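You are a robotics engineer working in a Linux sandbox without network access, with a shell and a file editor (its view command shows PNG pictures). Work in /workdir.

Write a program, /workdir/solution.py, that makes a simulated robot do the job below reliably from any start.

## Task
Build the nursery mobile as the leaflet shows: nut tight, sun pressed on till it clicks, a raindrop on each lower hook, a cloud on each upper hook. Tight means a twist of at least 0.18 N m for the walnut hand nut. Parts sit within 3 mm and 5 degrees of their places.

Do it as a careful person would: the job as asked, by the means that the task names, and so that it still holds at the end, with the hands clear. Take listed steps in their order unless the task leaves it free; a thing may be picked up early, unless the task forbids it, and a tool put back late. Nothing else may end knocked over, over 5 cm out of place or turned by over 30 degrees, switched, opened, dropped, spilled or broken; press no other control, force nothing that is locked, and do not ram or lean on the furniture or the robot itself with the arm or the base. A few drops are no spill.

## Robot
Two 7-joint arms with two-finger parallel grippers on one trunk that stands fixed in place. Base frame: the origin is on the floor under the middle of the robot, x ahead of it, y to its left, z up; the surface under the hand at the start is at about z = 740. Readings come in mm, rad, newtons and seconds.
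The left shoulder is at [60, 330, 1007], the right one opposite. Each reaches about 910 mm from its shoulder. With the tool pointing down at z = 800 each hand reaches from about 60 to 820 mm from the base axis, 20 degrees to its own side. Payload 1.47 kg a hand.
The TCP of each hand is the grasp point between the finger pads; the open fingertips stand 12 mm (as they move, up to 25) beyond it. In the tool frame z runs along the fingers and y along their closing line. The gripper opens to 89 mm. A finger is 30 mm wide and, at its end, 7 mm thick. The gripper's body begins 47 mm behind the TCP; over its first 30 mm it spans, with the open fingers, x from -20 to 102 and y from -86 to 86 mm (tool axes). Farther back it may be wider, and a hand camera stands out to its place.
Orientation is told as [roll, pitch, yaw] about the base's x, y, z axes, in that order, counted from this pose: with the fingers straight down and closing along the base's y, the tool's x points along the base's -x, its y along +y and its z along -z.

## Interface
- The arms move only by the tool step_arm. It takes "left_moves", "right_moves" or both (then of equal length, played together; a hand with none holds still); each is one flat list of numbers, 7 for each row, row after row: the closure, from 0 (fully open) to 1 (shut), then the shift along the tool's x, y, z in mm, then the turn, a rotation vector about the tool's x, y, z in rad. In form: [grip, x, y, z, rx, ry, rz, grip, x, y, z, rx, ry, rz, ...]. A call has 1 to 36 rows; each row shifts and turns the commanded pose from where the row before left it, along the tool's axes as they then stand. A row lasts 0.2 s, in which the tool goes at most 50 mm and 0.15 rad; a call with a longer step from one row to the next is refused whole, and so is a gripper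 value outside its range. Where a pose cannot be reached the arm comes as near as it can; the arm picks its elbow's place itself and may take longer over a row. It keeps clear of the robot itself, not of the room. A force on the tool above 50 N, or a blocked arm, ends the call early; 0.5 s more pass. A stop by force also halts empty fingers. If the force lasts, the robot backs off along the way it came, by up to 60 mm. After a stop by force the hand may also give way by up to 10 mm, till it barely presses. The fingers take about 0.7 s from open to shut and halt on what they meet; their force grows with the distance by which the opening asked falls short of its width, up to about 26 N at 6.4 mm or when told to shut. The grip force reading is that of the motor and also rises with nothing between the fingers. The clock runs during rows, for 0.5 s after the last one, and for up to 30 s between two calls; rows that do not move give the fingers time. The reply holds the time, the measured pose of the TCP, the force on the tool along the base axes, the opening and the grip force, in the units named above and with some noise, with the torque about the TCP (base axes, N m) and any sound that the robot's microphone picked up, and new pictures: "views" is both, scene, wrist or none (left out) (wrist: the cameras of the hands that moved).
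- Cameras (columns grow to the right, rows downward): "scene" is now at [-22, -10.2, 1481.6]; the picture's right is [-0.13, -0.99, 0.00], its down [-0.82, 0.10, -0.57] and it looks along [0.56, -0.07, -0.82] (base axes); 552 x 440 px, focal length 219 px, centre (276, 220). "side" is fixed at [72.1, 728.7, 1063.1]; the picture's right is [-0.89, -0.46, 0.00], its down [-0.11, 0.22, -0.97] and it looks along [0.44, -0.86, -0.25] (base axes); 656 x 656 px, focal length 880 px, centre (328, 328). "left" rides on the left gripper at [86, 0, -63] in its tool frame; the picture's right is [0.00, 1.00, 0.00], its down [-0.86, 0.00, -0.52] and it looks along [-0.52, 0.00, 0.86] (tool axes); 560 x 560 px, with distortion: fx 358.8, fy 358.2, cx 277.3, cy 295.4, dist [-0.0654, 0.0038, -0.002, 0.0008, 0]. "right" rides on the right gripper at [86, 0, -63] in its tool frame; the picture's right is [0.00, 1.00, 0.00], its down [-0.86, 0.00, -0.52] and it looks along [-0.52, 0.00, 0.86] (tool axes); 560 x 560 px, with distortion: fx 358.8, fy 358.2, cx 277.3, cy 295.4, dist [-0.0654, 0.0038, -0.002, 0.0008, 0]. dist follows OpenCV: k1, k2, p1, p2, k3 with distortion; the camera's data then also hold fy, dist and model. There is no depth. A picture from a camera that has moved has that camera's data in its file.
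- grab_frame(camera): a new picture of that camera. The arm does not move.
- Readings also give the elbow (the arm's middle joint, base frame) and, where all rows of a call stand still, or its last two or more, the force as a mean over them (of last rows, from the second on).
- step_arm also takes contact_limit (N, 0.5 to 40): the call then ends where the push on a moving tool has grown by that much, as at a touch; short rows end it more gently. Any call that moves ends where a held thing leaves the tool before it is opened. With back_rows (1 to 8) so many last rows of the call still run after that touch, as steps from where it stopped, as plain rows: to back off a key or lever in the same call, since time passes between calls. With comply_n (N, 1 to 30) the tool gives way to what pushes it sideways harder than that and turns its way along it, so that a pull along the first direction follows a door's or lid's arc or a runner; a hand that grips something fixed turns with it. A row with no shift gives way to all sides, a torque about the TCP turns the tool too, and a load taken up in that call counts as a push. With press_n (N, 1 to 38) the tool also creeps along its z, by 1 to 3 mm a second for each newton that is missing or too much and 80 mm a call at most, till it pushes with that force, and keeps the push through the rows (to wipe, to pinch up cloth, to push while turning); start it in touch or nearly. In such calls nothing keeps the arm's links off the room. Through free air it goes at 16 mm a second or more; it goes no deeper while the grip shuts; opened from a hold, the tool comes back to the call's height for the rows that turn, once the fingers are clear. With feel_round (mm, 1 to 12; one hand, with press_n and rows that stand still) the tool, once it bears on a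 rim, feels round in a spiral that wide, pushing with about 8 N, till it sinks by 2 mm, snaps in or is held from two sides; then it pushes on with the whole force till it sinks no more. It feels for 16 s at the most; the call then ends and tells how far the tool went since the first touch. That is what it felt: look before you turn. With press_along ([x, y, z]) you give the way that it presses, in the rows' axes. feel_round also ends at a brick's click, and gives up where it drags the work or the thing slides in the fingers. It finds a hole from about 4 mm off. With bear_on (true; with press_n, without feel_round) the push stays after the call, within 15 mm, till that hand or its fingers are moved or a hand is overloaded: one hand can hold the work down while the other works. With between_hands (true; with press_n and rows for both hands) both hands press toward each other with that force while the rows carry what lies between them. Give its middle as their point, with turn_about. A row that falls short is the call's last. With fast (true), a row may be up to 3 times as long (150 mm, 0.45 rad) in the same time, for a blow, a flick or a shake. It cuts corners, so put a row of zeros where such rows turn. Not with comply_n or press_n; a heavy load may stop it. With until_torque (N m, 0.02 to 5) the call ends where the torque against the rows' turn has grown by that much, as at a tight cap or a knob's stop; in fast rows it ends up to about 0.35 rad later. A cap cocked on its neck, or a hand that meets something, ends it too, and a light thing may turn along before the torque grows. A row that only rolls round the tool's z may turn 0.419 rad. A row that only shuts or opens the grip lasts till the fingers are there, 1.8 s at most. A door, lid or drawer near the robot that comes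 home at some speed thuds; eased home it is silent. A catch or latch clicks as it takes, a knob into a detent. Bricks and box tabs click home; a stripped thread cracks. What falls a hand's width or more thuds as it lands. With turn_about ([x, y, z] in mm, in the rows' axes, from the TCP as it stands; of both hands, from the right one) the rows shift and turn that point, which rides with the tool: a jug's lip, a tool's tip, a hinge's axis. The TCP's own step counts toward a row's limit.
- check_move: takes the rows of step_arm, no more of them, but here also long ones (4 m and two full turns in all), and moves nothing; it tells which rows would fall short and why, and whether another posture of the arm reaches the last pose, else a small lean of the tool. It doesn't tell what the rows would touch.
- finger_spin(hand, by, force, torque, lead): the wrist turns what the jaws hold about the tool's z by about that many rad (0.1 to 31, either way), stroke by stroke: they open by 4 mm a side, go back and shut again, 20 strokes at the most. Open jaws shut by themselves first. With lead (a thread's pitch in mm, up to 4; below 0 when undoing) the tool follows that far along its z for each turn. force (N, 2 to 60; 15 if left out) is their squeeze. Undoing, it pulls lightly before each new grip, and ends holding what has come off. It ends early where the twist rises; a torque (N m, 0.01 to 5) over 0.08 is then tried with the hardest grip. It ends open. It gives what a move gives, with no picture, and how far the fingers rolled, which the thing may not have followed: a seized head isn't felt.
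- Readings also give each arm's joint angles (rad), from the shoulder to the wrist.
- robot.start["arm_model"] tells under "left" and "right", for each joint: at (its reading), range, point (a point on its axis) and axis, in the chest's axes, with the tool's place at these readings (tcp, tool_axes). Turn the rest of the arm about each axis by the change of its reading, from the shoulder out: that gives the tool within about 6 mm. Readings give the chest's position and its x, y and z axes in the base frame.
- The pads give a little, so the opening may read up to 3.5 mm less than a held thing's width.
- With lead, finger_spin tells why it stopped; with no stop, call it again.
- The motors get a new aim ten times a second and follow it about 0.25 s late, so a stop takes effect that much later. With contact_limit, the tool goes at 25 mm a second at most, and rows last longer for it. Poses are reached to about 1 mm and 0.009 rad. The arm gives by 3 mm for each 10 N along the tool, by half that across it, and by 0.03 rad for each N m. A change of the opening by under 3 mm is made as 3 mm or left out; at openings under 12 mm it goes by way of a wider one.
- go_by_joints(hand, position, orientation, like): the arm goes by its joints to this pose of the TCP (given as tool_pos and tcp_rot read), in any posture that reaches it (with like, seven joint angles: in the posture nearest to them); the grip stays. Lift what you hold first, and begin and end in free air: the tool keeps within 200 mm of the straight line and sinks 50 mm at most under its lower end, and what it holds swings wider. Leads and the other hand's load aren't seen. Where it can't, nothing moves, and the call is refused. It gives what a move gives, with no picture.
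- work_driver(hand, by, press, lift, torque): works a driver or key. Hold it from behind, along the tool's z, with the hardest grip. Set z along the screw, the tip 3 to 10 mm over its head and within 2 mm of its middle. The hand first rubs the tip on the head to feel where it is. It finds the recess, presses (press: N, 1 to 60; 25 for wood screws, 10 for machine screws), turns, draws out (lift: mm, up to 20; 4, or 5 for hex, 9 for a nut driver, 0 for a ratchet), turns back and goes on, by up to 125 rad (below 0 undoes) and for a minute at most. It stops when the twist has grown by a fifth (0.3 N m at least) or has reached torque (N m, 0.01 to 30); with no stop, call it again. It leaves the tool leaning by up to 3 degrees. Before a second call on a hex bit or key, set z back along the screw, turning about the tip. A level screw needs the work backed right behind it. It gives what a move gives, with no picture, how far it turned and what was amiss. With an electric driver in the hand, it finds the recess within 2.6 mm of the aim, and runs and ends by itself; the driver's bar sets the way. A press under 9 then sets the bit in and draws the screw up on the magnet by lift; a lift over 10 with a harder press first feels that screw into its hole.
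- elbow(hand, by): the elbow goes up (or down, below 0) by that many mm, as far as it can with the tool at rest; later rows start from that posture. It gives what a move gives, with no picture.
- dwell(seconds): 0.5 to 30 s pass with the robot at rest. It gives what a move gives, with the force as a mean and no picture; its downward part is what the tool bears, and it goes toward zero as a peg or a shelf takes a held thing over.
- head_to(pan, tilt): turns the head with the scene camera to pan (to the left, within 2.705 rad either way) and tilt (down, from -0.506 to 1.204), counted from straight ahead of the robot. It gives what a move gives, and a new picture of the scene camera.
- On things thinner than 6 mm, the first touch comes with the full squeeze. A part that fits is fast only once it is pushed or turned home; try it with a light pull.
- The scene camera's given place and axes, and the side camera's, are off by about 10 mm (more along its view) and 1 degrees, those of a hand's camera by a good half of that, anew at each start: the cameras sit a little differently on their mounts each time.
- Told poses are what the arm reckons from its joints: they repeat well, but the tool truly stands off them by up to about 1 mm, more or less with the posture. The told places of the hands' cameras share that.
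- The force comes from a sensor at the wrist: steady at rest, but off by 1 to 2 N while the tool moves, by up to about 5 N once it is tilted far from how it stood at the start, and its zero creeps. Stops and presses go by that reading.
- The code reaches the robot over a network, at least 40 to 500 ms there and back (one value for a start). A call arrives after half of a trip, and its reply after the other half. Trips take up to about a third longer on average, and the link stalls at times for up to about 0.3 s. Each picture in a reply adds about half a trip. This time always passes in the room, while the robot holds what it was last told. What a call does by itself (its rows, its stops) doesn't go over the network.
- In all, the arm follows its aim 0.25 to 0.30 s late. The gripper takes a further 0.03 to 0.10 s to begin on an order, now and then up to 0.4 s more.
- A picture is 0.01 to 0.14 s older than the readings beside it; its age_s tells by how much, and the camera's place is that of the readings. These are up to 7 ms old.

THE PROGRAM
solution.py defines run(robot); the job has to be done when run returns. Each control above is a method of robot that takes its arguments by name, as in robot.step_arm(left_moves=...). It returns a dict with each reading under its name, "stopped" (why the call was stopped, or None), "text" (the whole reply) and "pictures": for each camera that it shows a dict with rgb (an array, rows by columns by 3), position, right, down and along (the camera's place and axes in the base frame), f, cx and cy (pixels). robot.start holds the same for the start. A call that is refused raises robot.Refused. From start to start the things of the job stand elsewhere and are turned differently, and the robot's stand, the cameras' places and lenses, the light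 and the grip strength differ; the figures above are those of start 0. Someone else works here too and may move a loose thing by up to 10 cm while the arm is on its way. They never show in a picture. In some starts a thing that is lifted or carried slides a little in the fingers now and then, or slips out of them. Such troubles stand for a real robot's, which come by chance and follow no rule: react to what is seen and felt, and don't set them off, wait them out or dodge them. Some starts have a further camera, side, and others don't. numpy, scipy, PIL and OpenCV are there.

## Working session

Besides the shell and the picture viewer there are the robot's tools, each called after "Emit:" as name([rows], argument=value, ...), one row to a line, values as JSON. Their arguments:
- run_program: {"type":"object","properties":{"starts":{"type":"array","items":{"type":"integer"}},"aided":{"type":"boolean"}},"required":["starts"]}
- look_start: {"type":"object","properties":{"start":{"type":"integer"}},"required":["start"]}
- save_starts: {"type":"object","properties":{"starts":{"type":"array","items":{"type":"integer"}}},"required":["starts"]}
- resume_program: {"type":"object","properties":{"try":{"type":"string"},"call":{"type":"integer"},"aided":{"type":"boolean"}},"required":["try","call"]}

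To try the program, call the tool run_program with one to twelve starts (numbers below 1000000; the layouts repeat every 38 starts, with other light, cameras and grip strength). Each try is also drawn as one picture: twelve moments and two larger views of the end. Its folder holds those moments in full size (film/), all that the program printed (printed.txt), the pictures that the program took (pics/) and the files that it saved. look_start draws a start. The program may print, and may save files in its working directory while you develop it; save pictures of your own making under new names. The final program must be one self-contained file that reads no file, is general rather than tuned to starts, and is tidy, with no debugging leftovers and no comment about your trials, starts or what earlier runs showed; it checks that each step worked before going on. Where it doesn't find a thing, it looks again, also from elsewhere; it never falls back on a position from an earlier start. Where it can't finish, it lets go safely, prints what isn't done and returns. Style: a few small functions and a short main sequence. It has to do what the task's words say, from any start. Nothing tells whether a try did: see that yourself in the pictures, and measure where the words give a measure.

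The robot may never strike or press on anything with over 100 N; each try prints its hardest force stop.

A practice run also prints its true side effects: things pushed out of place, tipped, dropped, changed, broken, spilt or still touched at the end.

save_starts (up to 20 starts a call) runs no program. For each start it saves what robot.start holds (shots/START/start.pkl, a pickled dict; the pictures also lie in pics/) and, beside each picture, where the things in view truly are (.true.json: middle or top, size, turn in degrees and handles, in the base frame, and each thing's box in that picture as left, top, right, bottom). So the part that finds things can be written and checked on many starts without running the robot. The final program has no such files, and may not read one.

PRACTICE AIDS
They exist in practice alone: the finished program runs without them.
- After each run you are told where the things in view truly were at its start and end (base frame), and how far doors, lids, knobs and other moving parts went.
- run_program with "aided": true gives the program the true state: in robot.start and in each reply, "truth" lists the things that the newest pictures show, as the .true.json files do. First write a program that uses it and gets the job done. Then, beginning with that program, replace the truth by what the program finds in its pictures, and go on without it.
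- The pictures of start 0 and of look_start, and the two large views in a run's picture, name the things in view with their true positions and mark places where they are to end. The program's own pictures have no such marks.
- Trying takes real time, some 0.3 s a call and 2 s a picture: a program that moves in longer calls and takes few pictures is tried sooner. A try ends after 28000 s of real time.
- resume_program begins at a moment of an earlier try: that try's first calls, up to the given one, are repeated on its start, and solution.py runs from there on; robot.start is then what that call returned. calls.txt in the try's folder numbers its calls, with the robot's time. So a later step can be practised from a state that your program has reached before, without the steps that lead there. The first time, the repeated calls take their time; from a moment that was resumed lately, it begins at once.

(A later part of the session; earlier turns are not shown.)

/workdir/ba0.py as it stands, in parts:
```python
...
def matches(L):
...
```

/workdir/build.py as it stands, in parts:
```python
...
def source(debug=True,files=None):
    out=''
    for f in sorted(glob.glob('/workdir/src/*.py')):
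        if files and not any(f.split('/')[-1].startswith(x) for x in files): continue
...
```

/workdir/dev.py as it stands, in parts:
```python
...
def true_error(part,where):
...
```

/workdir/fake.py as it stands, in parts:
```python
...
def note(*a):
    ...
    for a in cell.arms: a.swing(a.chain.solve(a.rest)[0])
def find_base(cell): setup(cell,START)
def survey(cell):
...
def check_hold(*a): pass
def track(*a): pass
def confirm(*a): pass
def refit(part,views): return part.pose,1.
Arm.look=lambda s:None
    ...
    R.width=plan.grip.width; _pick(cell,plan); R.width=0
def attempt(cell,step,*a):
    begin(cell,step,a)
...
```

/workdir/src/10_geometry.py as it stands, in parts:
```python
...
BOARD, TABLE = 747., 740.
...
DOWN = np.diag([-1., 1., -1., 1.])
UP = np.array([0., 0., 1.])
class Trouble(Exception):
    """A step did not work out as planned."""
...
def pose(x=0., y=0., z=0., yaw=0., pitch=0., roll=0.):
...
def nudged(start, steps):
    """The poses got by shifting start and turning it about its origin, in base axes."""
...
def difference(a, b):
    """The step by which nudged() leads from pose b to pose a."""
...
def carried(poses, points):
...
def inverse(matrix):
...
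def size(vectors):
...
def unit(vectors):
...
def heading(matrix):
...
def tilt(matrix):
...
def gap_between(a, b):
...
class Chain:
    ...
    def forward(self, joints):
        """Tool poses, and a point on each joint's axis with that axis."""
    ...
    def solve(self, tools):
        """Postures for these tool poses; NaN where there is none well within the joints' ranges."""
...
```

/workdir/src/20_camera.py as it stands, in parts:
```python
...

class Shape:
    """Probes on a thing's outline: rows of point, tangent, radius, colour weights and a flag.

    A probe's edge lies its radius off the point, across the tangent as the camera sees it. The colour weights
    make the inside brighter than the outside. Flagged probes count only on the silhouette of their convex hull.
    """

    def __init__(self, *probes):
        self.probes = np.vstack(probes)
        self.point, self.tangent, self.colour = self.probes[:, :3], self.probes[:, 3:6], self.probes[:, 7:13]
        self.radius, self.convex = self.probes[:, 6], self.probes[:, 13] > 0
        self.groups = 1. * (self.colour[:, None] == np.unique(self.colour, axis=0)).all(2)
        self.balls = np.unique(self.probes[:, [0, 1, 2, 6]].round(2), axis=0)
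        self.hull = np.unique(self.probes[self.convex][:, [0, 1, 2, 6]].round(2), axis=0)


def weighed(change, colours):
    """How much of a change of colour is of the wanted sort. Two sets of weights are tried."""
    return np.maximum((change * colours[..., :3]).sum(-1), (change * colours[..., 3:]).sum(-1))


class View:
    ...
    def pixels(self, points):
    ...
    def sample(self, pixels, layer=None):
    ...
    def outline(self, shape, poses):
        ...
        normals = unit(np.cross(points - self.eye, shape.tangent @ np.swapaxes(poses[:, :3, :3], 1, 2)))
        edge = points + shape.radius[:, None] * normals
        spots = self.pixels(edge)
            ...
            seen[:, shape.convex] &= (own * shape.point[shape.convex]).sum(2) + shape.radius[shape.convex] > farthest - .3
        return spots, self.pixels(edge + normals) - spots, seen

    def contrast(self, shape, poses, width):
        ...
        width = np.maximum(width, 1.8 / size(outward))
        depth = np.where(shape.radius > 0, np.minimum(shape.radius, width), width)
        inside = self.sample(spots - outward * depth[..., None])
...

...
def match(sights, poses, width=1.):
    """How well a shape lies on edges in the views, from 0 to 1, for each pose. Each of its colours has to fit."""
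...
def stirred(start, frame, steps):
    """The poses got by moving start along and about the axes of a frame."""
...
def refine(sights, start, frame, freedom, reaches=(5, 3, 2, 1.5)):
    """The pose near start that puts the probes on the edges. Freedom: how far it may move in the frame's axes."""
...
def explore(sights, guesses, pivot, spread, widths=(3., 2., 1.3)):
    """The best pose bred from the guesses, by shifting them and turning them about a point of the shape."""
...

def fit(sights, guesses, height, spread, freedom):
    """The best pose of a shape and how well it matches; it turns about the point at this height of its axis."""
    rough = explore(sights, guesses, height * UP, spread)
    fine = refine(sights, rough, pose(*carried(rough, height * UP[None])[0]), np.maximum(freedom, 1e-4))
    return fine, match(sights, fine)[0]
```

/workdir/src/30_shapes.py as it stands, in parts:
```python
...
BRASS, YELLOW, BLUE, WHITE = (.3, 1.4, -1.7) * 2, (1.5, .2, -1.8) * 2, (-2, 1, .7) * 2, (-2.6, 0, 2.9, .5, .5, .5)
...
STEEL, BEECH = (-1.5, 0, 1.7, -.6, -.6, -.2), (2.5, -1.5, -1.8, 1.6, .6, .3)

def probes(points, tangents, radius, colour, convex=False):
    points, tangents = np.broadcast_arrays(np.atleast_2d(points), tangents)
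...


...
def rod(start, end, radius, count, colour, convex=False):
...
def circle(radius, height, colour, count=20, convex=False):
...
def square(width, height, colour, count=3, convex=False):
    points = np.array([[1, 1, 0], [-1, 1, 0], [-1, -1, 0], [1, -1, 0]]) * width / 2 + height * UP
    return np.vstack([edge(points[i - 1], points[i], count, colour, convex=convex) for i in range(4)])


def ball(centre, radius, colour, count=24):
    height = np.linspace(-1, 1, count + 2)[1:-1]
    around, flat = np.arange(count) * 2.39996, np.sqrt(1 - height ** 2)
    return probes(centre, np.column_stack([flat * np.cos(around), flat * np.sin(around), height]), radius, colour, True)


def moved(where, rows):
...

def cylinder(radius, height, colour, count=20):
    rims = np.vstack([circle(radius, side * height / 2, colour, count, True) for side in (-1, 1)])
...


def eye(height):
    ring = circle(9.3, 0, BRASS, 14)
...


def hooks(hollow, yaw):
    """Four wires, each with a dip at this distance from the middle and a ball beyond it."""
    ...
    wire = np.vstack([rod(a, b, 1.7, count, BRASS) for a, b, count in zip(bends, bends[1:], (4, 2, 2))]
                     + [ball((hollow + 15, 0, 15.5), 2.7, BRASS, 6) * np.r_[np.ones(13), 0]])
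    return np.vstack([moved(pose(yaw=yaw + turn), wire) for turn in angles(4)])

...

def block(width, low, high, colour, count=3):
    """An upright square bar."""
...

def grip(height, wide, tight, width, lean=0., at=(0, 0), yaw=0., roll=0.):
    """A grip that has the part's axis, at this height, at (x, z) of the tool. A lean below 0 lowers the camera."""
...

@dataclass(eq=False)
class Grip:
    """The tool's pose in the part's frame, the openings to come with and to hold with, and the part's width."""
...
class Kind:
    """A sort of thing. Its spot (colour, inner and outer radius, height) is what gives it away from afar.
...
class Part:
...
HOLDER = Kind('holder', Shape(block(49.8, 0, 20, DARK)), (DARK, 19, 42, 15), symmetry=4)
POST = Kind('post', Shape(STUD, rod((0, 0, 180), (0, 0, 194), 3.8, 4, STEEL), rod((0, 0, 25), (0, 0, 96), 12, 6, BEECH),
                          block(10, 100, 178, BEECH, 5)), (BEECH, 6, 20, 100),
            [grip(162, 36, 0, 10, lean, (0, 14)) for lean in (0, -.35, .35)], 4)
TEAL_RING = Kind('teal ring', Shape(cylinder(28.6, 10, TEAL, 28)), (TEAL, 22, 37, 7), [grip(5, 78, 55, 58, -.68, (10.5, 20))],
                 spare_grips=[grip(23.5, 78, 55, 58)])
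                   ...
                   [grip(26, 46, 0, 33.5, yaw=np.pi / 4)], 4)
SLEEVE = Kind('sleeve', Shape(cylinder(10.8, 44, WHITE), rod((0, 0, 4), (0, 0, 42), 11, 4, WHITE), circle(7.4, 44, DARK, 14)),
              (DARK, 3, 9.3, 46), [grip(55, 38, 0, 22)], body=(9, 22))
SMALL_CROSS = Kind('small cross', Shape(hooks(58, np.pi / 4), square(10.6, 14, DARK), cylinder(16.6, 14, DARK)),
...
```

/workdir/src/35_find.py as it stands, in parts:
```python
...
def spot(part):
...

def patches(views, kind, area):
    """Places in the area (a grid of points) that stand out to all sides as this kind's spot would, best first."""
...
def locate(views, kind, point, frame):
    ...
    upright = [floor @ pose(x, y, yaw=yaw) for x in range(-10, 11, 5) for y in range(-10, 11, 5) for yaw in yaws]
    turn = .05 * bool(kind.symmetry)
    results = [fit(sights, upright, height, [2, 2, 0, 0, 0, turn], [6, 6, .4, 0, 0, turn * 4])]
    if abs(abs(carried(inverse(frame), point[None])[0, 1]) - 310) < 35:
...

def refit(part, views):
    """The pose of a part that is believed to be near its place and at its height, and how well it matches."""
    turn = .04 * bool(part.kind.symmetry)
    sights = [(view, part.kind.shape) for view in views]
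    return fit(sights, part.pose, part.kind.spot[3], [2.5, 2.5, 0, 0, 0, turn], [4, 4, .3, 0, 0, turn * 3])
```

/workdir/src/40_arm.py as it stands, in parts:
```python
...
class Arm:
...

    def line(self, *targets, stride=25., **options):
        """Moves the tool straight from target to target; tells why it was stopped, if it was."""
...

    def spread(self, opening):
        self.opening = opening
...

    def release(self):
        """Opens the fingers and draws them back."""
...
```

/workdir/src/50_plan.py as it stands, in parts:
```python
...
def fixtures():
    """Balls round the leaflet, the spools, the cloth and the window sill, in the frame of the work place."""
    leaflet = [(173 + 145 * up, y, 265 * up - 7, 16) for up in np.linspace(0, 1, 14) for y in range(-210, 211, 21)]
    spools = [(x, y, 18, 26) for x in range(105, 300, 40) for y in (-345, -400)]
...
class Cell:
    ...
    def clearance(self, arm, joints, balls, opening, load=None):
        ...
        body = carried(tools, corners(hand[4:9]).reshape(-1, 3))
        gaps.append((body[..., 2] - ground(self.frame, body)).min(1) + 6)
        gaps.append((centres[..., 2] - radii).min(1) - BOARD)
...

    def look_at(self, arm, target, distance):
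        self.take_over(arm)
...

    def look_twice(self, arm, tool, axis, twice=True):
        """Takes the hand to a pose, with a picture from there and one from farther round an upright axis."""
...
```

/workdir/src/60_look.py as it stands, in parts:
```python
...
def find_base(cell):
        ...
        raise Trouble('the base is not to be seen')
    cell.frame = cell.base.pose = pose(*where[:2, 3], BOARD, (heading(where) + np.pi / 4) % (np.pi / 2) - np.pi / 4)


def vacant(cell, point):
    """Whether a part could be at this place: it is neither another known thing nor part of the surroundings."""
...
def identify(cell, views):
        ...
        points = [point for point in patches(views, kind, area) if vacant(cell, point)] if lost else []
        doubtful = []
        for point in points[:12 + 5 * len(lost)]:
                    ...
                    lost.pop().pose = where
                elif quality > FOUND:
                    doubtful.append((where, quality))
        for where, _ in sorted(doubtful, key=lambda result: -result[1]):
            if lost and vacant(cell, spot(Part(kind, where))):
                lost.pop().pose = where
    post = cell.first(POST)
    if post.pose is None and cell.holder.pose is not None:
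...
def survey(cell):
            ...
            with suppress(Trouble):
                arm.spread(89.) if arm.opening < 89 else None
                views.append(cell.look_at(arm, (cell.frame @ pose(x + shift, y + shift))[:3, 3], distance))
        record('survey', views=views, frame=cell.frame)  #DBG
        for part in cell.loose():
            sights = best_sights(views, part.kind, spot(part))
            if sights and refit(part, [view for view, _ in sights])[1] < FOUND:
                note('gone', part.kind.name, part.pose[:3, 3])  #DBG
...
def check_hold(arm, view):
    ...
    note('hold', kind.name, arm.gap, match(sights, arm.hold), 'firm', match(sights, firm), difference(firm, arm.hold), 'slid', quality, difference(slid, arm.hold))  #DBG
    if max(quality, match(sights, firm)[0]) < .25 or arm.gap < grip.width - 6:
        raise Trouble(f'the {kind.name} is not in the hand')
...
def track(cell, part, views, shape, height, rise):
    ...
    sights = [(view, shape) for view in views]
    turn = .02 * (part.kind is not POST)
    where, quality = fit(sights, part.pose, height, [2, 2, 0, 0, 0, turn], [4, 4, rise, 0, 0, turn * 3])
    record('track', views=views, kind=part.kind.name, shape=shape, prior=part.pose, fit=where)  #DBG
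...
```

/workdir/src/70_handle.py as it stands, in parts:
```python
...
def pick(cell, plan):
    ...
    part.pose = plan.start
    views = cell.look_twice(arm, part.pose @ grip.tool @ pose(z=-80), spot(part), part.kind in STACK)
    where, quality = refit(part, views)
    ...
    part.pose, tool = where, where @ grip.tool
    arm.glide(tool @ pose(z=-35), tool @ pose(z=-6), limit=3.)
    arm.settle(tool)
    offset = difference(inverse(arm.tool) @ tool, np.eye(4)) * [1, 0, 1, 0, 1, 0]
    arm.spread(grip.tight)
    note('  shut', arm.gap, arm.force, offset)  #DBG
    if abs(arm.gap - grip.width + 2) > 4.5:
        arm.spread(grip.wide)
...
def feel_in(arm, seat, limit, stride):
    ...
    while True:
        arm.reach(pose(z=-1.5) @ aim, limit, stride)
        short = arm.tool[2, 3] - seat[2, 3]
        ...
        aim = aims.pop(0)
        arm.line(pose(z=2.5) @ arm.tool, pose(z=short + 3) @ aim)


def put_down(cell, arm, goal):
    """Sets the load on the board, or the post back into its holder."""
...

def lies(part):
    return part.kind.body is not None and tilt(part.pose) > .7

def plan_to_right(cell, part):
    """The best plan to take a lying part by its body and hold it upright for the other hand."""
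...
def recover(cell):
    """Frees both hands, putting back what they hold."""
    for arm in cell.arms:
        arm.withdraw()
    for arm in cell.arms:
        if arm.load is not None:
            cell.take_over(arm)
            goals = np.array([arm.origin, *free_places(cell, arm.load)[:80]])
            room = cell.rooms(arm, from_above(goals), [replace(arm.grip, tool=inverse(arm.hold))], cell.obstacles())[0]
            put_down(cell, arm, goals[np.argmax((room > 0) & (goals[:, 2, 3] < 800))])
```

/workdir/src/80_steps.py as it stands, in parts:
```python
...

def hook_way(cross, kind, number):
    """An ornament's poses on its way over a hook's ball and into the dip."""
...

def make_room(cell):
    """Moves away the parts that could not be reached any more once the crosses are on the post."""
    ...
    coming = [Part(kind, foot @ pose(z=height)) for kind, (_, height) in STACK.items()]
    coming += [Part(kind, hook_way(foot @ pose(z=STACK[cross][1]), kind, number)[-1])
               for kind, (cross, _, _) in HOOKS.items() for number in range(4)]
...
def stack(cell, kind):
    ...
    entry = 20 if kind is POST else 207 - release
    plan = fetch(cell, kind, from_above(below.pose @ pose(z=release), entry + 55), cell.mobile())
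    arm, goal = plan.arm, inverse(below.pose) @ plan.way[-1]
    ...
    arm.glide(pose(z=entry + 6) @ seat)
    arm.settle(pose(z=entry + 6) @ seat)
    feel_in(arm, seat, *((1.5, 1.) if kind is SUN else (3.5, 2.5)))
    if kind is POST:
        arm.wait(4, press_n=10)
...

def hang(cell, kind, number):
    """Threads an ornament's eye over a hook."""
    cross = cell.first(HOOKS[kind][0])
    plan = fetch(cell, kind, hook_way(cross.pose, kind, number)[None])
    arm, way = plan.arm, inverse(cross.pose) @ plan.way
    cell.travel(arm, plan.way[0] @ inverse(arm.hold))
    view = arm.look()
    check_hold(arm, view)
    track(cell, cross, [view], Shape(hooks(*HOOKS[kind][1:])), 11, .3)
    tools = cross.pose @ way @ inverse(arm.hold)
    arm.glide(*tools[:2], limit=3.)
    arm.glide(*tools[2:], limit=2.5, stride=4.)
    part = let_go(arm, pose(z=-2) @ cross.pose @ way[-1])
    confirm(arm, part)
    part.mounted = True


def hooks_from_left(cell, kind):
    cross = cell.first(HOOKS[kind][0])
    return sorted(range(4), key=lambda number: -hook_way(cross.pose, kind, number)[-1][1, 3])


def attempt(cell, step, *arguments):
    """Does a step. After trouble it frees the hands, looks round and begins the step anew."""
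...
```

View /workdir/v/a.png

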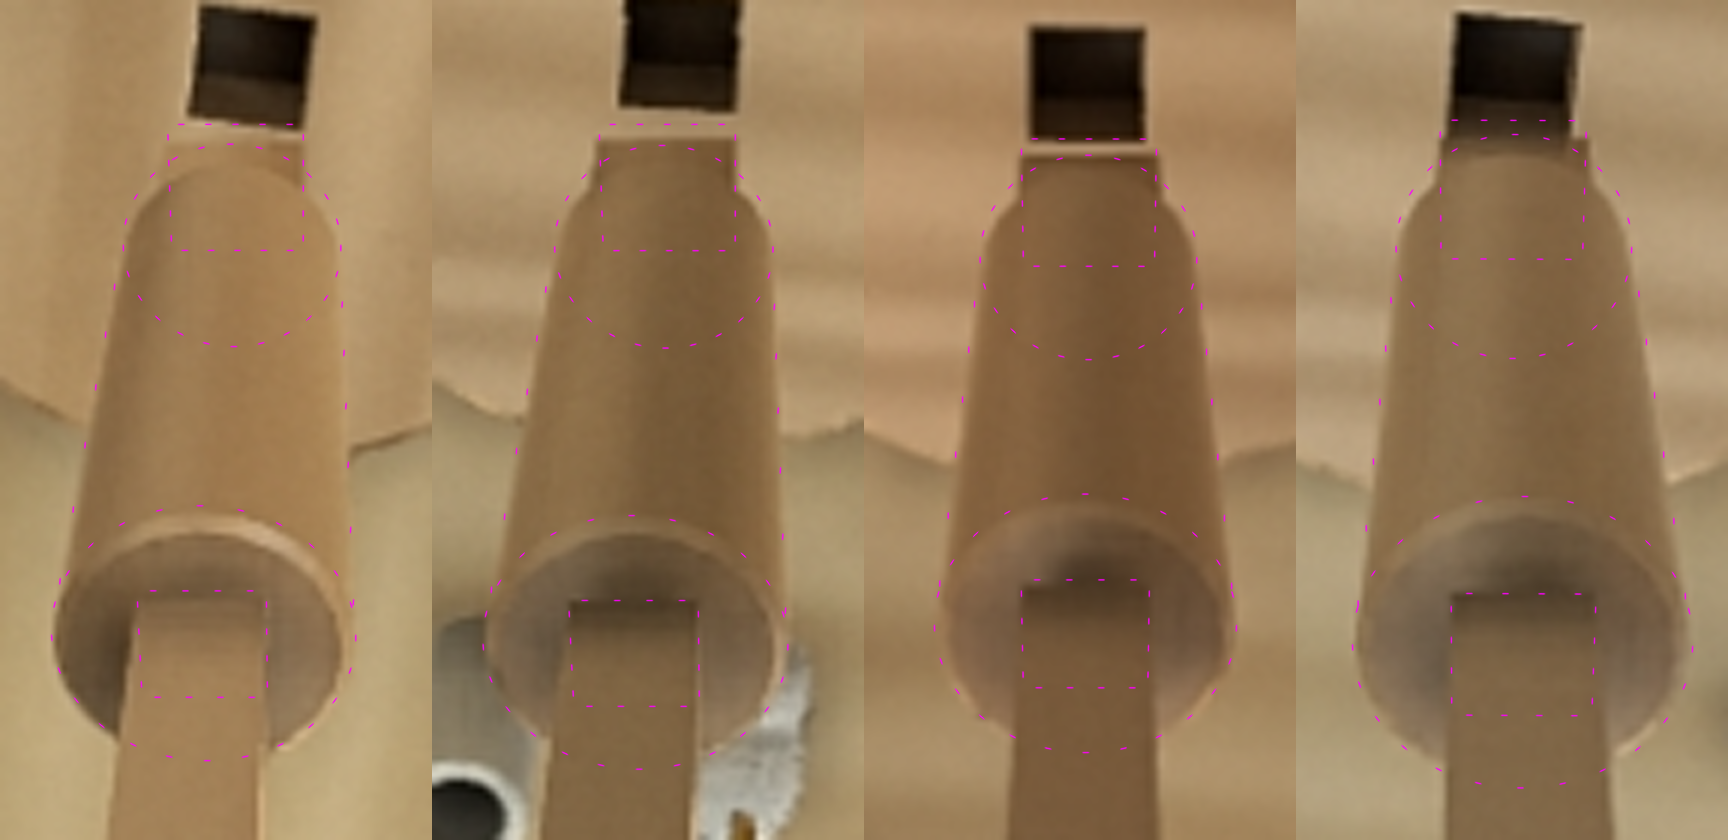

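```bash
cd /workdir && cp -r src /tmp/src_022 && python - <<'E'
import re
def sub(f,a,b,n=1):
    p='/workdir/src/'+f; s=open(p).read(); assert s.count(a)>=1,(f,a); open(p,'w').write(s.replace(a,b) if n==0 else s.replace(a,b,n))
def between(f,a,b,new):
    p='/workdir/src/'+f; s=open(p).read(); i=s.index(a); j=s.index(b,i) if b else len(s); open(p,'w').write(s[:i]+new+s[j:])
# camera
between('20_camera.py','class Shape:','def weighed','''class Shape:
    """Probes on a thing's outline: rows of point, tangent, radius, colour weights and the number of a hull.

    A probe's edge lies its radius off the point, across the tangent as the camera sees it. The colour weights
    make the inside brighter than the outside. The probes of a hull count only on its convex silhouette.
    """

    def __init__(self, *probes):
        self.probes = np.vstack(probes)
        self.point, self.tangent, self.radius, self.colour, hull = np.hsplit(self.probes, [3, 6, 7, 13])
        self.groups = 1. * (self.colour[:, None] == np.unique(self.colour, axis=0)).all(2)
        balls = np.hstack([self.point, self.radius]).round(2)
        self.balls = np.unique(balls, axis=0)
        self.hulls = [(members, np.unique(balls[members], axis=0).astype(np.float32))
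                      for members in hull.T == np.unique(hull[hull > 0])[:, None]]


''')
between('20_camera.py','        edge = points + shape.radius','        return spots, self.pixels','''        edge = points + shape.radius * normals
        spots = self.pixels(edge)
        seen = self.sample(spots, self.free) > 0
        for members, balls in shape.hulls:
            own = (normals[:, members] @ poses[:, :3, :3]).astype(np.float32)
            reach = (own * shape.point[members]).sum(2) + shape.radius[members, 0]
            seen[:, members] &= reach > (own @ balls[:, :3].T + balls[:, 3]).max(2) - .3
''')
sub('20_camera.py','''        depth = np.where(shape.radius > 0, np.minimum(shape.radius, width), width)''','''        depth = np.minimum(np.where(shape.radius.T > 0, shape.radius.T, np.inf), width)''')
between('20_camera.py','def fit(sights',None,'''def fit(sights, guesses, height, spread, freedom):
    """The best pose of a shape and how well it matches; it turns about the point at this height of its axis.

    A single guess is only refined, unless a pose farther off matches clearly better.
    """
    starts = [explore(sights, guesses, height * UP, spread)] + [guesses] * (np.ndim(guesses) == 2)
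    poses = [refine(sights, start, pose(*carried(start, height * UP[None])[0]), np.maximum(freedom, 1e-4))
             for start in starts]
    qualities = match(sights, poses)
    best = np.argmax(qualities + .05 * np.arange(len(poses)))
    return poses[best], qualities[best]
''')
# shapes
sub('30_shapes.py','convex=False','hull=0',0)
sub('30_shapes.py','convex=convex','hull=hull',0)
sub('30_shapes.py',', convex',', hull',0)
sub('30_shapes.py','def ball(centre, radius, colour, count=24):','def ball(centre, radius, colour, count=24, hull=1):')
sub('30_shapes.py','radius, colour, True)','radius, colour, hull)')
sub('30_shapes.py','2.7, BRASS, 6) * np.r_[np.ones(13), 0]])','2.7, BRASS, 6, 0)])')
between('30_shapes.py','def cylinder','def eye(','''def solid(rim, low, high):
    """The rims of an upright body between two heights, from a function that gives a rim at a height."""
    rims, middle = np.vstack([rim((high - low) / 2), rim((low - high) / 2)]), pose(z=(low + high) / 2)
    return np.vstack([moved(middle, rims), moved(middle @ pose(roll=np.pi), rims)])


def cylinder(radius, low, high, colour, count=20, hull=1):
    return solid(lambda height: circle(radius, height, colour, count, hull), low, high)


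def block(width, low, high, colour, count=3, hull=1):
    sides = [rod((x, y, low), (x, y, high), 0, count, colour, hull)
             for x in (-width / 2, width / 2) for y in (-width / 2, width / 2)]
    return np.vstack([solid(lambda height: square(width, height, colour, count, hull), low, high), *sides])


''')
between('30_shapes.py','def block(width, low, high, colour, count=3):','def grip(','')
between('30_shapes.py','def grip(','@dataclass','''def grip(height, wide, tight, width, lean=0., at=(0, 0), yaw=0.):
    """A grip that has the part's axis, at this height, at (x, z) of the tool. A lean below 0 lowers the camera."""
    return Grip(pose(z=height, yaw=yaw, pitch=lean) @ DOWN @ pose(-at[0], 0, -at[1]), wide, tight, width)


def eye_grips(height):
    """Grips that pinch the rim of an ornament's eye with a corner of the pads and leave its hole free."""
    return [grip(height, 20, 0, 2.4, lean, (20.3, 26)) for lean in (0, .3, .55)]


''')
between('30_shapes.py','POST = Kind(','TEAL_RING = ','''POST = Kind('post', Shape(STUD, rod((0, 0, 180), (0, 0, 194), 3.8, 4, STEEL), block(10, 98, 179, BEECH, 4),
                          rod((0, 0, 25), (0, 0, 96), 12, 6, BEECH), cylinder(11.8, 20, 97, BEECH, 16, 2),
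                          block(15.8, 1.5, 19, BEECH, 4, 3)),
            (BEECH, 6, 20, 100), [grip(162, 36, 0, 10, lean, (0, 14)) for lean in (0, -.35, .35)], 4)
''')
s=open('/workdir/src/30_shapes.py').read()
s=re.sub(r'cylinder\((28\.6|10\.8|16\.6|13\.6|14\.7), ',r'cylinder(\1, 0, ',s)
s=s.replace("[grip(55, 38, 0, 22)], body","[grip(38, 38, 0, 22, lean, (0, 17)) for lean in (0, .3, -.3)], body")
open('/workdir/src/30_shapes.py','w').write(s)
# find
between('35_find.py','def refit',None,'''def refit(part, views):
    """The pose of a part that is believed to be near its place, and how well it matches."""
    turn, free = .04 * bool(part.kind.symmetry), not stands(part)
    sights = [(view, part.kind.shape) for view in views]
    spread = np.array([2.5, 2.5, 1.5 * free, .04 * free, .04 * free, turn * (1 + 2 * free)])
    return fit(sights, part.pose, part.kind.spot[3], spread, spread * [1.6, 1.6, 2, 5, 5, 6] + [0, 0, .3, 0, 0, 0])
''')
sub('35_find.py','def patches(','''def stands(part):
    return tilt(part.pose) < .05 and part.pose[2, 3] < BOARD + 5


def lies(part):
    return part.kind.body is not None and tilt(part.pose) > .7


def patches(''')
between('70_handle.py','def lies(','def plan_to_right','')
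# arm
between('40_arm.py','    def line(','    def spread(','''    def line(self, target, limit=None, stride=25.):
        """Moves the tool straight to a pose, or till it touches something, and tells whether it got there.

        The report of a lost load doesn't end the move: soft things give it when they flex. The hold is seen later.
        """
        for _ in range(4):
            whole = difference(target, self.tool)
            count = int(max(size(whole[:3]) / stride, size(whole[3:]) / .1)) + 1
            way = nudged(self.tool, np.outer(np.arange(count + 1) / count, whole))
            options = {'contact_limit': limit} if limit else {}
            stopped = self.play(difference(inverse(way[:-1]) @ way[1:], np.eye(4)), **options)['stopped']
            if 'left the tool' not in (stopped or ''):
                break
        return not stopped

    def glide(self, *targets, limit=5., stride=25.):
        """Straight moves into a narrow place, which have to meet nothing. The way back is kept."""
        for target in targets:
            self.trail.append(self.tool)
            self.line(target, limit, stride)
            if gap_between(self.tool, target) > 3:
                raise Trouble(f'the {self.side} hand was held up')

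    def withdraw(self):
        while self.trail:
            self.line(self.trail.pop(), 12.)

''')
sub('40_arm.py','    def release(self):','''    def has(self, width):
        """Whether the fingers stand as they would on a thing of this width."""
        return .6 * width < self.gap < width + 3.5

    def release(self):''')
for f in ('70_handle.py','80_steps.py'): sub(f,'arm.reach(','arm.line(',0)
# plan
sub('50_plan.py','for y in range(-210, 211, 21)]','for y in range(-198, 199, 18)]')
sub('50_plan.py','.min(1) + 6)','.min(1) + 9)')
between('50_plan.py','    def look_at(','    def look_twice','''    def look_at(self, target, distance, *arms):
        """A steep view of a point, by the handiest of these arms or of both."""
        tool, _, arm = max(((*self.viewpoint(arm, target, distance), arm) for arm in arms or self.arms),
                           key=lambda choice: choice[1])
        self.take_over(arm)
        self.travel(arm, tool)
        return arm.look()

''')
# look
sub('60_look.py','def find_base(cell):','''def aim_camera(cell, arm):
    """Corrects the camera's tilt by how the base's hole wanders while the hand turns above it. Gives the hole's poses."""
    cell.take_over(arm)
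    posture = np.nan_to_num(arm.chain.solve([pose(*cell.base.pose[:2, 3], 1030, yaw) @ DOWN for yaw in (0, np.pi)]))
    posture, holes, tools = posture[np.argmax(posture[:, 3])], [], []
    for posture[6] in (-2.1, 0, 2.1):
        cell.travel(arm, arm.chain.forward(posture)[0][0])
        where, quality = fit([(arm.look(), BASE.shape)], cell.base.pose, 24, [3, 3, 0, 0, 0, .05], [9, 9, 0, 0, 0, 1])
        if quality < FOUND:
            raise Trouble('the base is not where it was')
        holes.append(where @ pose(z=24))
        tools.append(arm.tool)
    points, pivot = np.array(holes)[:, :, 3:], 20 * UP
    seen, true = ((inverse(tools) @ point).mean(0)[:3, 0] - pivot for point in (points, points.mean(0)))
    arm.mount = stirred(arm.mount, pose(*pivot), np.r_[0, 0, 0, np.cross(unit(seen), unit(true))])[0]
    note('aim', arm.side, points.mean(0)[:3, 0], 'bias', seen - true, 'spread', (inverse(tools) @ (points - points.mean(0)))[:, :2, 0].ravel().round(1).tolist(), [np.degrees(heading(hole)) for hole in holes])  #DBG
    return holes


def find_base(cell):''')
sub('60_look.py','''% (np.pi / 2) - np.pi / 4)
''','''% (np.pi / 2) - np.pi / 4)
    holes = np.array([hole for arm in cell.arms for hole in aim_camera(cell, arm)])
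    cell.frame = cell.base.pose = pose(*holes[:, :2, 3].mean(0), BOARD, heading(holes.mean(0)))
''')
between('60_look.py','        for where, _ in sorted(doubtful','    post = cell.first(POST)','''        for part in sorted(doubtful, key=doubtful.get, reverse=True):
            with suppress(Trouble):
                if lost and vacant(cell, spot(part)):
                    where, quality = locate([cell.look_at(spot(part), 230)], kind, spot(part), cell.frame)
                    note('inspect', kind.name, doubtful[part], quality, true_error(part, where) if quality else '')  #DBG
                    if quality > SURE - .08:
                        lost.pop().pose = where
''')
sub('60_look.py','doubtful = []','doubtful = {}')
sub('60_look.py','''                elif quality > FOUND:
                    doubtful.append((where, quality))''','''                elif quality > FOUND - .08:
                    doubtful[Part(kind, where)] = quality''')
sub('60_look.py','''                arm.spread(89.) if arm.opening < 89 else None
                views.append(cell.look_at(arm, (cell.frame @ pose(x + shift, y + shift))[:3, 3], distance))''','''                views.append(cell.look_at((cell.frame @ pose(x + shift, y + shift))[:3, 3], distance, arm))''')
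sub('60_look.py','''        for part in cell.loose():
            sights = best_sights(views, part.kind, spot(part))
''','''        for part in cell.loose() + [cell.holder] * (cell.holder.pose is not None):
            sights = best_sights(views, part.kind, spot(part))
''')
sub('60_look.py',' or arm.gap < grip.width - 6:',' or not arm.has(grip.width):')
sub('60_look.py','turn = .05 * bool(kind.symmetry)\n    firm','turn = .05 * (kind in (LARGE_CROSS, SMALL_CROSS))\n    firm')
sub('60_look.py','    turn = .02 * (part.kind is not POST)\n','    turn = .02 * (part.kind not in (POST, BASE))\n')
# handle
sub('70_handle.py','''    arm.glide(tool @ pose(z=-35), tool @ pose(z=-6), limit=3.)
    arm.settle(tool)
''','''    arm.glide(tool @ pose(z=-35), tool, limit=3.)
''')
sub('70_handle.py','part.kind in STACK)','part.kind in STACK or not stands(part))')
sub('70_handle.py','if abs(arm.gap - grip.width + 2) > 4.5:','if not arm.has(grip.width):')
sub('70_handle.py','        arm.line(pose(z=2.5) @ arm.tool, pose(z=short + 3) @ aim)\n','''        arm.line(pose(z=3) @ arm.tool)
        arm.line(pose(z=short + 3) @ aim)
''')
sub('70_handle.py','def put_down(','''def ease_over(arm, rim):
    """Works a soft ring over a rim, which can't be felt through it, in a slow spiral. Rim: the tool's pose there."""
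    for _ in range(3):
        arm.glide(pose(z=3) @ rim)
        for step in range(1, 25):
            radius, turn = min(.25 * step, 2.8), step * np.pi / 3
            arm.line(pose(radius * np.cos(turn), radius * np.sin(turn), 1.5 - step / 3) @ rim)
        arm.line(pose(z=-10) @ rim)
        before = rim @ arm.hold
        check_hold(arm, arm.look())
        note('eased', difference(arm.tool @ arm.hold, before))  #DBG
        if (arm.tool @ arm.hold)[2, 3] < before[2, 3] - 6:
            return
        rim = pose(*(before - rim @ arm.hold)[:3, 3]) @ rim
    raise Trouble(f'the {arm.load.kind.name} does not go over the shoulder of the post')


def put_down(''')
sub('70_handle.py','''    for arm in cell.arms:
        arm.withdraw()
    for arm in cell.arms:
''','''    for arm in cell.arms:
        arm.withdraw()
        if arm.load is not None:
            arm.spread(0.)
            if arm.gap < 1.2:
                arm.load.pose, arm.load = None, None
    for arm in cell.arms:
''')
# steps
between('80_steps.py','def hook_way(','def make_room','''def hook(cross, kind, number):
    """The frame of a hook for this sort of ornament: under its dip, at the cross's foot, with x outward."""
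    _, hollow, bearing = HOOKS[kind]
    return cross @ pose(yaw=bearing + number * np.pi / 2) @ pose(hollow)


def on_hook(where, kind, out=0., up=-3.5, lean=0.):
    """The pose of an ornament with its eye at this place of a hook's frame; by default, as it hangs."""
    return where @ pose(out, 0, up, pitch=lean) @ pose(z=-kind.eye, yaw=np.pi / 2)


def hook_ways(where, kind):
    """An ornament's ways over a hook's ball to the dip, with its eye more or less leaning outward."""
    return np.array([[on_hook(where, kind, out, up, lean) for out, up in ((42, 35), (36, 16), (16, 15), (11, 10.5), (0, 4))]
                     for lean in (0, .12, .25)])


''')
sub('80_steps.py','hook_way(foot @ pose(z=STACK[cross][1]), kind, number)[-1])','on_hook(hook(foot @ pose(z=STACK[cross][1]), kind, number), kind))')
sub('80_steps.py','''    arm.settle(pose(z=entry + 6) @ seat)
    feel_in(arm, seat, *((1.5, 1.) if kind is SUN else (3.5, 2.5)))
''','''    if kind is TEAL_RING:
        ease_over(arm, pose(z=78) @ seat)
        seat = pose(z=(seat @ inverse(arm.grip.tool) - seat @ arm.hold)[2, 3]) @ seat
    feel_in(arm, seat, *{SUN: (1.5, 1.), POST: (6., 2.)}.get(kind, (3.5, 2.5)))
''')
sub('80_steps.py','entry + 55)','entry + 65)')
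sub('80_steps.py','    arm.settle(tool)\n','')
between('80_steps.py','def hang(','def attempt','''def hang(cell, kind, number):
    """Threads an ornament's eye over a hook."""
    cross = cell.first(HOOKS[kind][0])
    plan = fetch(cell, kind, hook_ways(hook(cross.pose, kind, number), kind))
    arm, way = plan.arm, inverse(cross.pose) @ plan.way
    cell.travel(arm, plan.way[0] @ inverse(arm.hold))
    view = arm.look()
    check_hold(arm, view)
    track(cell, cross, [view], Shape(hooks(*HOOKS[kind][1:])), 11, .3)
    tools = cross.pose @ way @ inverse(arm.hold) @ pose(-1.2)
    arm.glide(tools[1], limit=3.)
    arm.glide(*tools[2:], limit=2.5, stride=4.)
    part = let_go(arm, on_hook(hook(cross.pose, kind, number), kind))
    confirm(arm, part)
    part.mounted = True


def hooks_from_left(cell, kind):
    cross = cell.first(HOOKS[kind][0])
    return sorted(range(4), key=lambda number: -hook(cross.pose, kind, number)[1, 3])


''')
E
cat fake.py
```

```text
import build,sys,pickle,time,os,traceback
exec(build.source()+open('dev.py').read())
from truth import load
S0=pickle.load(open('shots/0/start.pkl','rb'))
VERB=os.environ.get('V')
OUT=[]
def note(*a):
    OUT.append(' '.join(fmt(x) for x in a))
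    if VERB: print(OUT[-1])
def record(*a,**k): pass
class Fake:
    Refused=KeyError
    def __init__(s):
        s.start=S0; s.ch={a:Chain(S0['arm_model'][a],np.array(S0['chest position'])) for a in('left','right')}
        s.q={a:np.array(S0[a+'_joint angles']) for a in s.ch}; s.T={a:s.ch[a].forward(s.q[a])[0][0] for a in s.ch}; s.g={a:89 for a in s.ch}; s.n=0
    def reply(s,stopped=None):
        r=dict(stopped=stopped,text='rose to the torque',heard='snap' if s.press else None,time=0); s.n+=1; s.press=False
        for a in s.ch:
            r[a+'_tool_pos']=s.T[a][:3,3]; r[a+'_tcp_rot']=Rotation.from_matrix((s.T[a]@DOWN)[:3,:3]).as_euler('xyz'); r[a+'_joint angles']=s.q[a]; r[a+'_wrist_force']=[0,0,0]
            r[a+'_finger_gap']=s.g[a]
        return r
    press=False
    def go_by_joints(s,hand,position,orientation,like):
        s.q[hand]=np.array(like); s.T[hand]=s.ch[hand].forward(s.q[hand])[0][0]; return s.reply()
    def finger_spin(s,hand,**k): s.T[hand]=pose(z=-7)@s.T[hand]; return s.reply()
    def step_arm(s,**k):
        a='left' if 'left_moves' in k else 'right'; rows=np.reshape(k[a+'_moves'],(-1,7)); s.press='press_n' in k
        for r in rows: s.T[a]=s.T[a]@nudged(np.eye(4),r[1:])[0]
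        s.g[a]=89*(1-rows[-1,0])
        if s.g[a]==0 and s.width: s.g[a]=s.width
        q=s.ch[a].solve(s.T[a])[0]
        if np.isnan(q).any(): note('UNREACHABLE',a,s.T[a][:3,3])
        else: s.q[a]=q
        return s.reply('as much as was asked' if k.get('contact_limit')==3. and s.g[a]<1 else None)
    width=0
def setup(cell,s):
    T=load(s)
    b=np.array([t for t in T if t['name']=='mobile post'][0]['centre'][:2])-[118,107]
    cell.frame=cell.base.pose=pose(*b,747,-.024); cell.holder.pose=pose(*(b+[118,107]),747,-.024)
    for t in T:
        k=NAMES[t['name']]; p=next(p for p in cell.parts if p.kind is k and p.pose is None)
        p.pose=pose(*t['centre'][:2],t['foot_top_z'][0],np.radians(t['yaw']))
        if k is SMALL_CROSS: p.pose[2,3]=747
        if t['tilt']>45:
            p.pose=pose(*t['centre'][:2],751.5 if k is CLOUD else 752.7,-.02)@pose(roll=np.radians(t['tilt']))@pose(y=0,z=-10,yaw=np.pi/2 if 92<t['tilt']<97 else 0); p.pose[1,3]+=19
        elif t['tilt']>3: p.pose[2,3]=747
    for a in cell.arms: a.swing(a.chain.solve(a.rest)[0])
def find_base(cell): setup(cell,START)
def survey(cell):
    left, right = cell.arms; P=[p.pose for p in cell.parts]
    for p in cell.parts: p.pose=None
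    for arm,x,y in [(right, 50, -120), (right, 50, -320), (right, -120, -320), (right, -120, -120),(left, -120, 60), (left, -100, 230), (left, 80, 230), (left, 50, 40)]:
        cell.look_at(arm, (cell.frame @ pose(x , y ))[:3, 3], 330)
    for p,w in zip(cell.parts,P): p.pose=w
def check_hold(*a): pass
def track(*a): pass
def confirm(*a): pass
def refit(part,views): return part.pose,1.
Arm.look=lambda s:None
def begin(cell,step,arguments): note('===',step.__name__,*[getattr(a,'name',a) for a in arguments])
def watched(r): return r
_pick=pick
def pick(cell,plan):
    R.width=plan.grip.width; _pick(cell,plan); R.width=0
def attempt(cell,step,*a):
    begin(cell,step,a)
    try: step(cell,*a)
    except Trouble as e:
        note('TROUBLE',step.__name__,*[getattr(x,'name',x) for x in a],e)
        if step is not hang: raise
        for arm in cell.arms: arm.load=None; arm.trail=[]; arm.swing(arm.chain.solve(arm.rest)[0])
for START in (range(int(sys.argv[1]),int(sys.argv[2])) if len(sys.argv)>2 else [int(sys.argv[1])]):
    OUT.clear(); R=Fake(); t0=time.time()
    try: run(R)
    except Exception: traceback.print_exc()
    W=[float(o.split('worth ')[1].split()[0]) for o in OUT if o.startswith('pick')]
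    print(START,'calls',R.n,'picks',len(W),'low',sorted(W)[:4],'%.0fs'%(time.time()-t0),[o for o in OUT if 'TROUBLE' in o or 'no way' in o or 'UNREACH' in o],flush=True)
```

```bash
cd /workdir; ls; wc -l src/*.py
```

```text
__pycache__
ba0.py
build.py
cal0.pkl
cal0.py
cal1.py
cal2.py
cal2_cam.pkl
cal2_tool.pkl
cams.pkl
collect.py
dev.py
fake.py
hdr.py
kin0.py
lay.py
lib0.py
mont.py
mounts.pkl
off.py
p1.py
pics
r1.py
r2.py
r3.py
r4.py
rect.py
runs
shots
show.py
solution.py
src
start0
t1.py
t10.py
t2.py
t3.py
t4.py
t5.py
t5s.sh
t6.py
t7.py
t8.py
t9.py
truth.py
v
vis0.py
x
  139 src/10_geometry.py
  155 src/20_camera.py
  158 src/30_shapes.py
   79 src/35_find.py
  115 src/40_arm.py
  199 src/50_plan.py
  163 src/60_look.py
  173 src/70_handle.py
  197 src/80_steps.py
 1378 total
```

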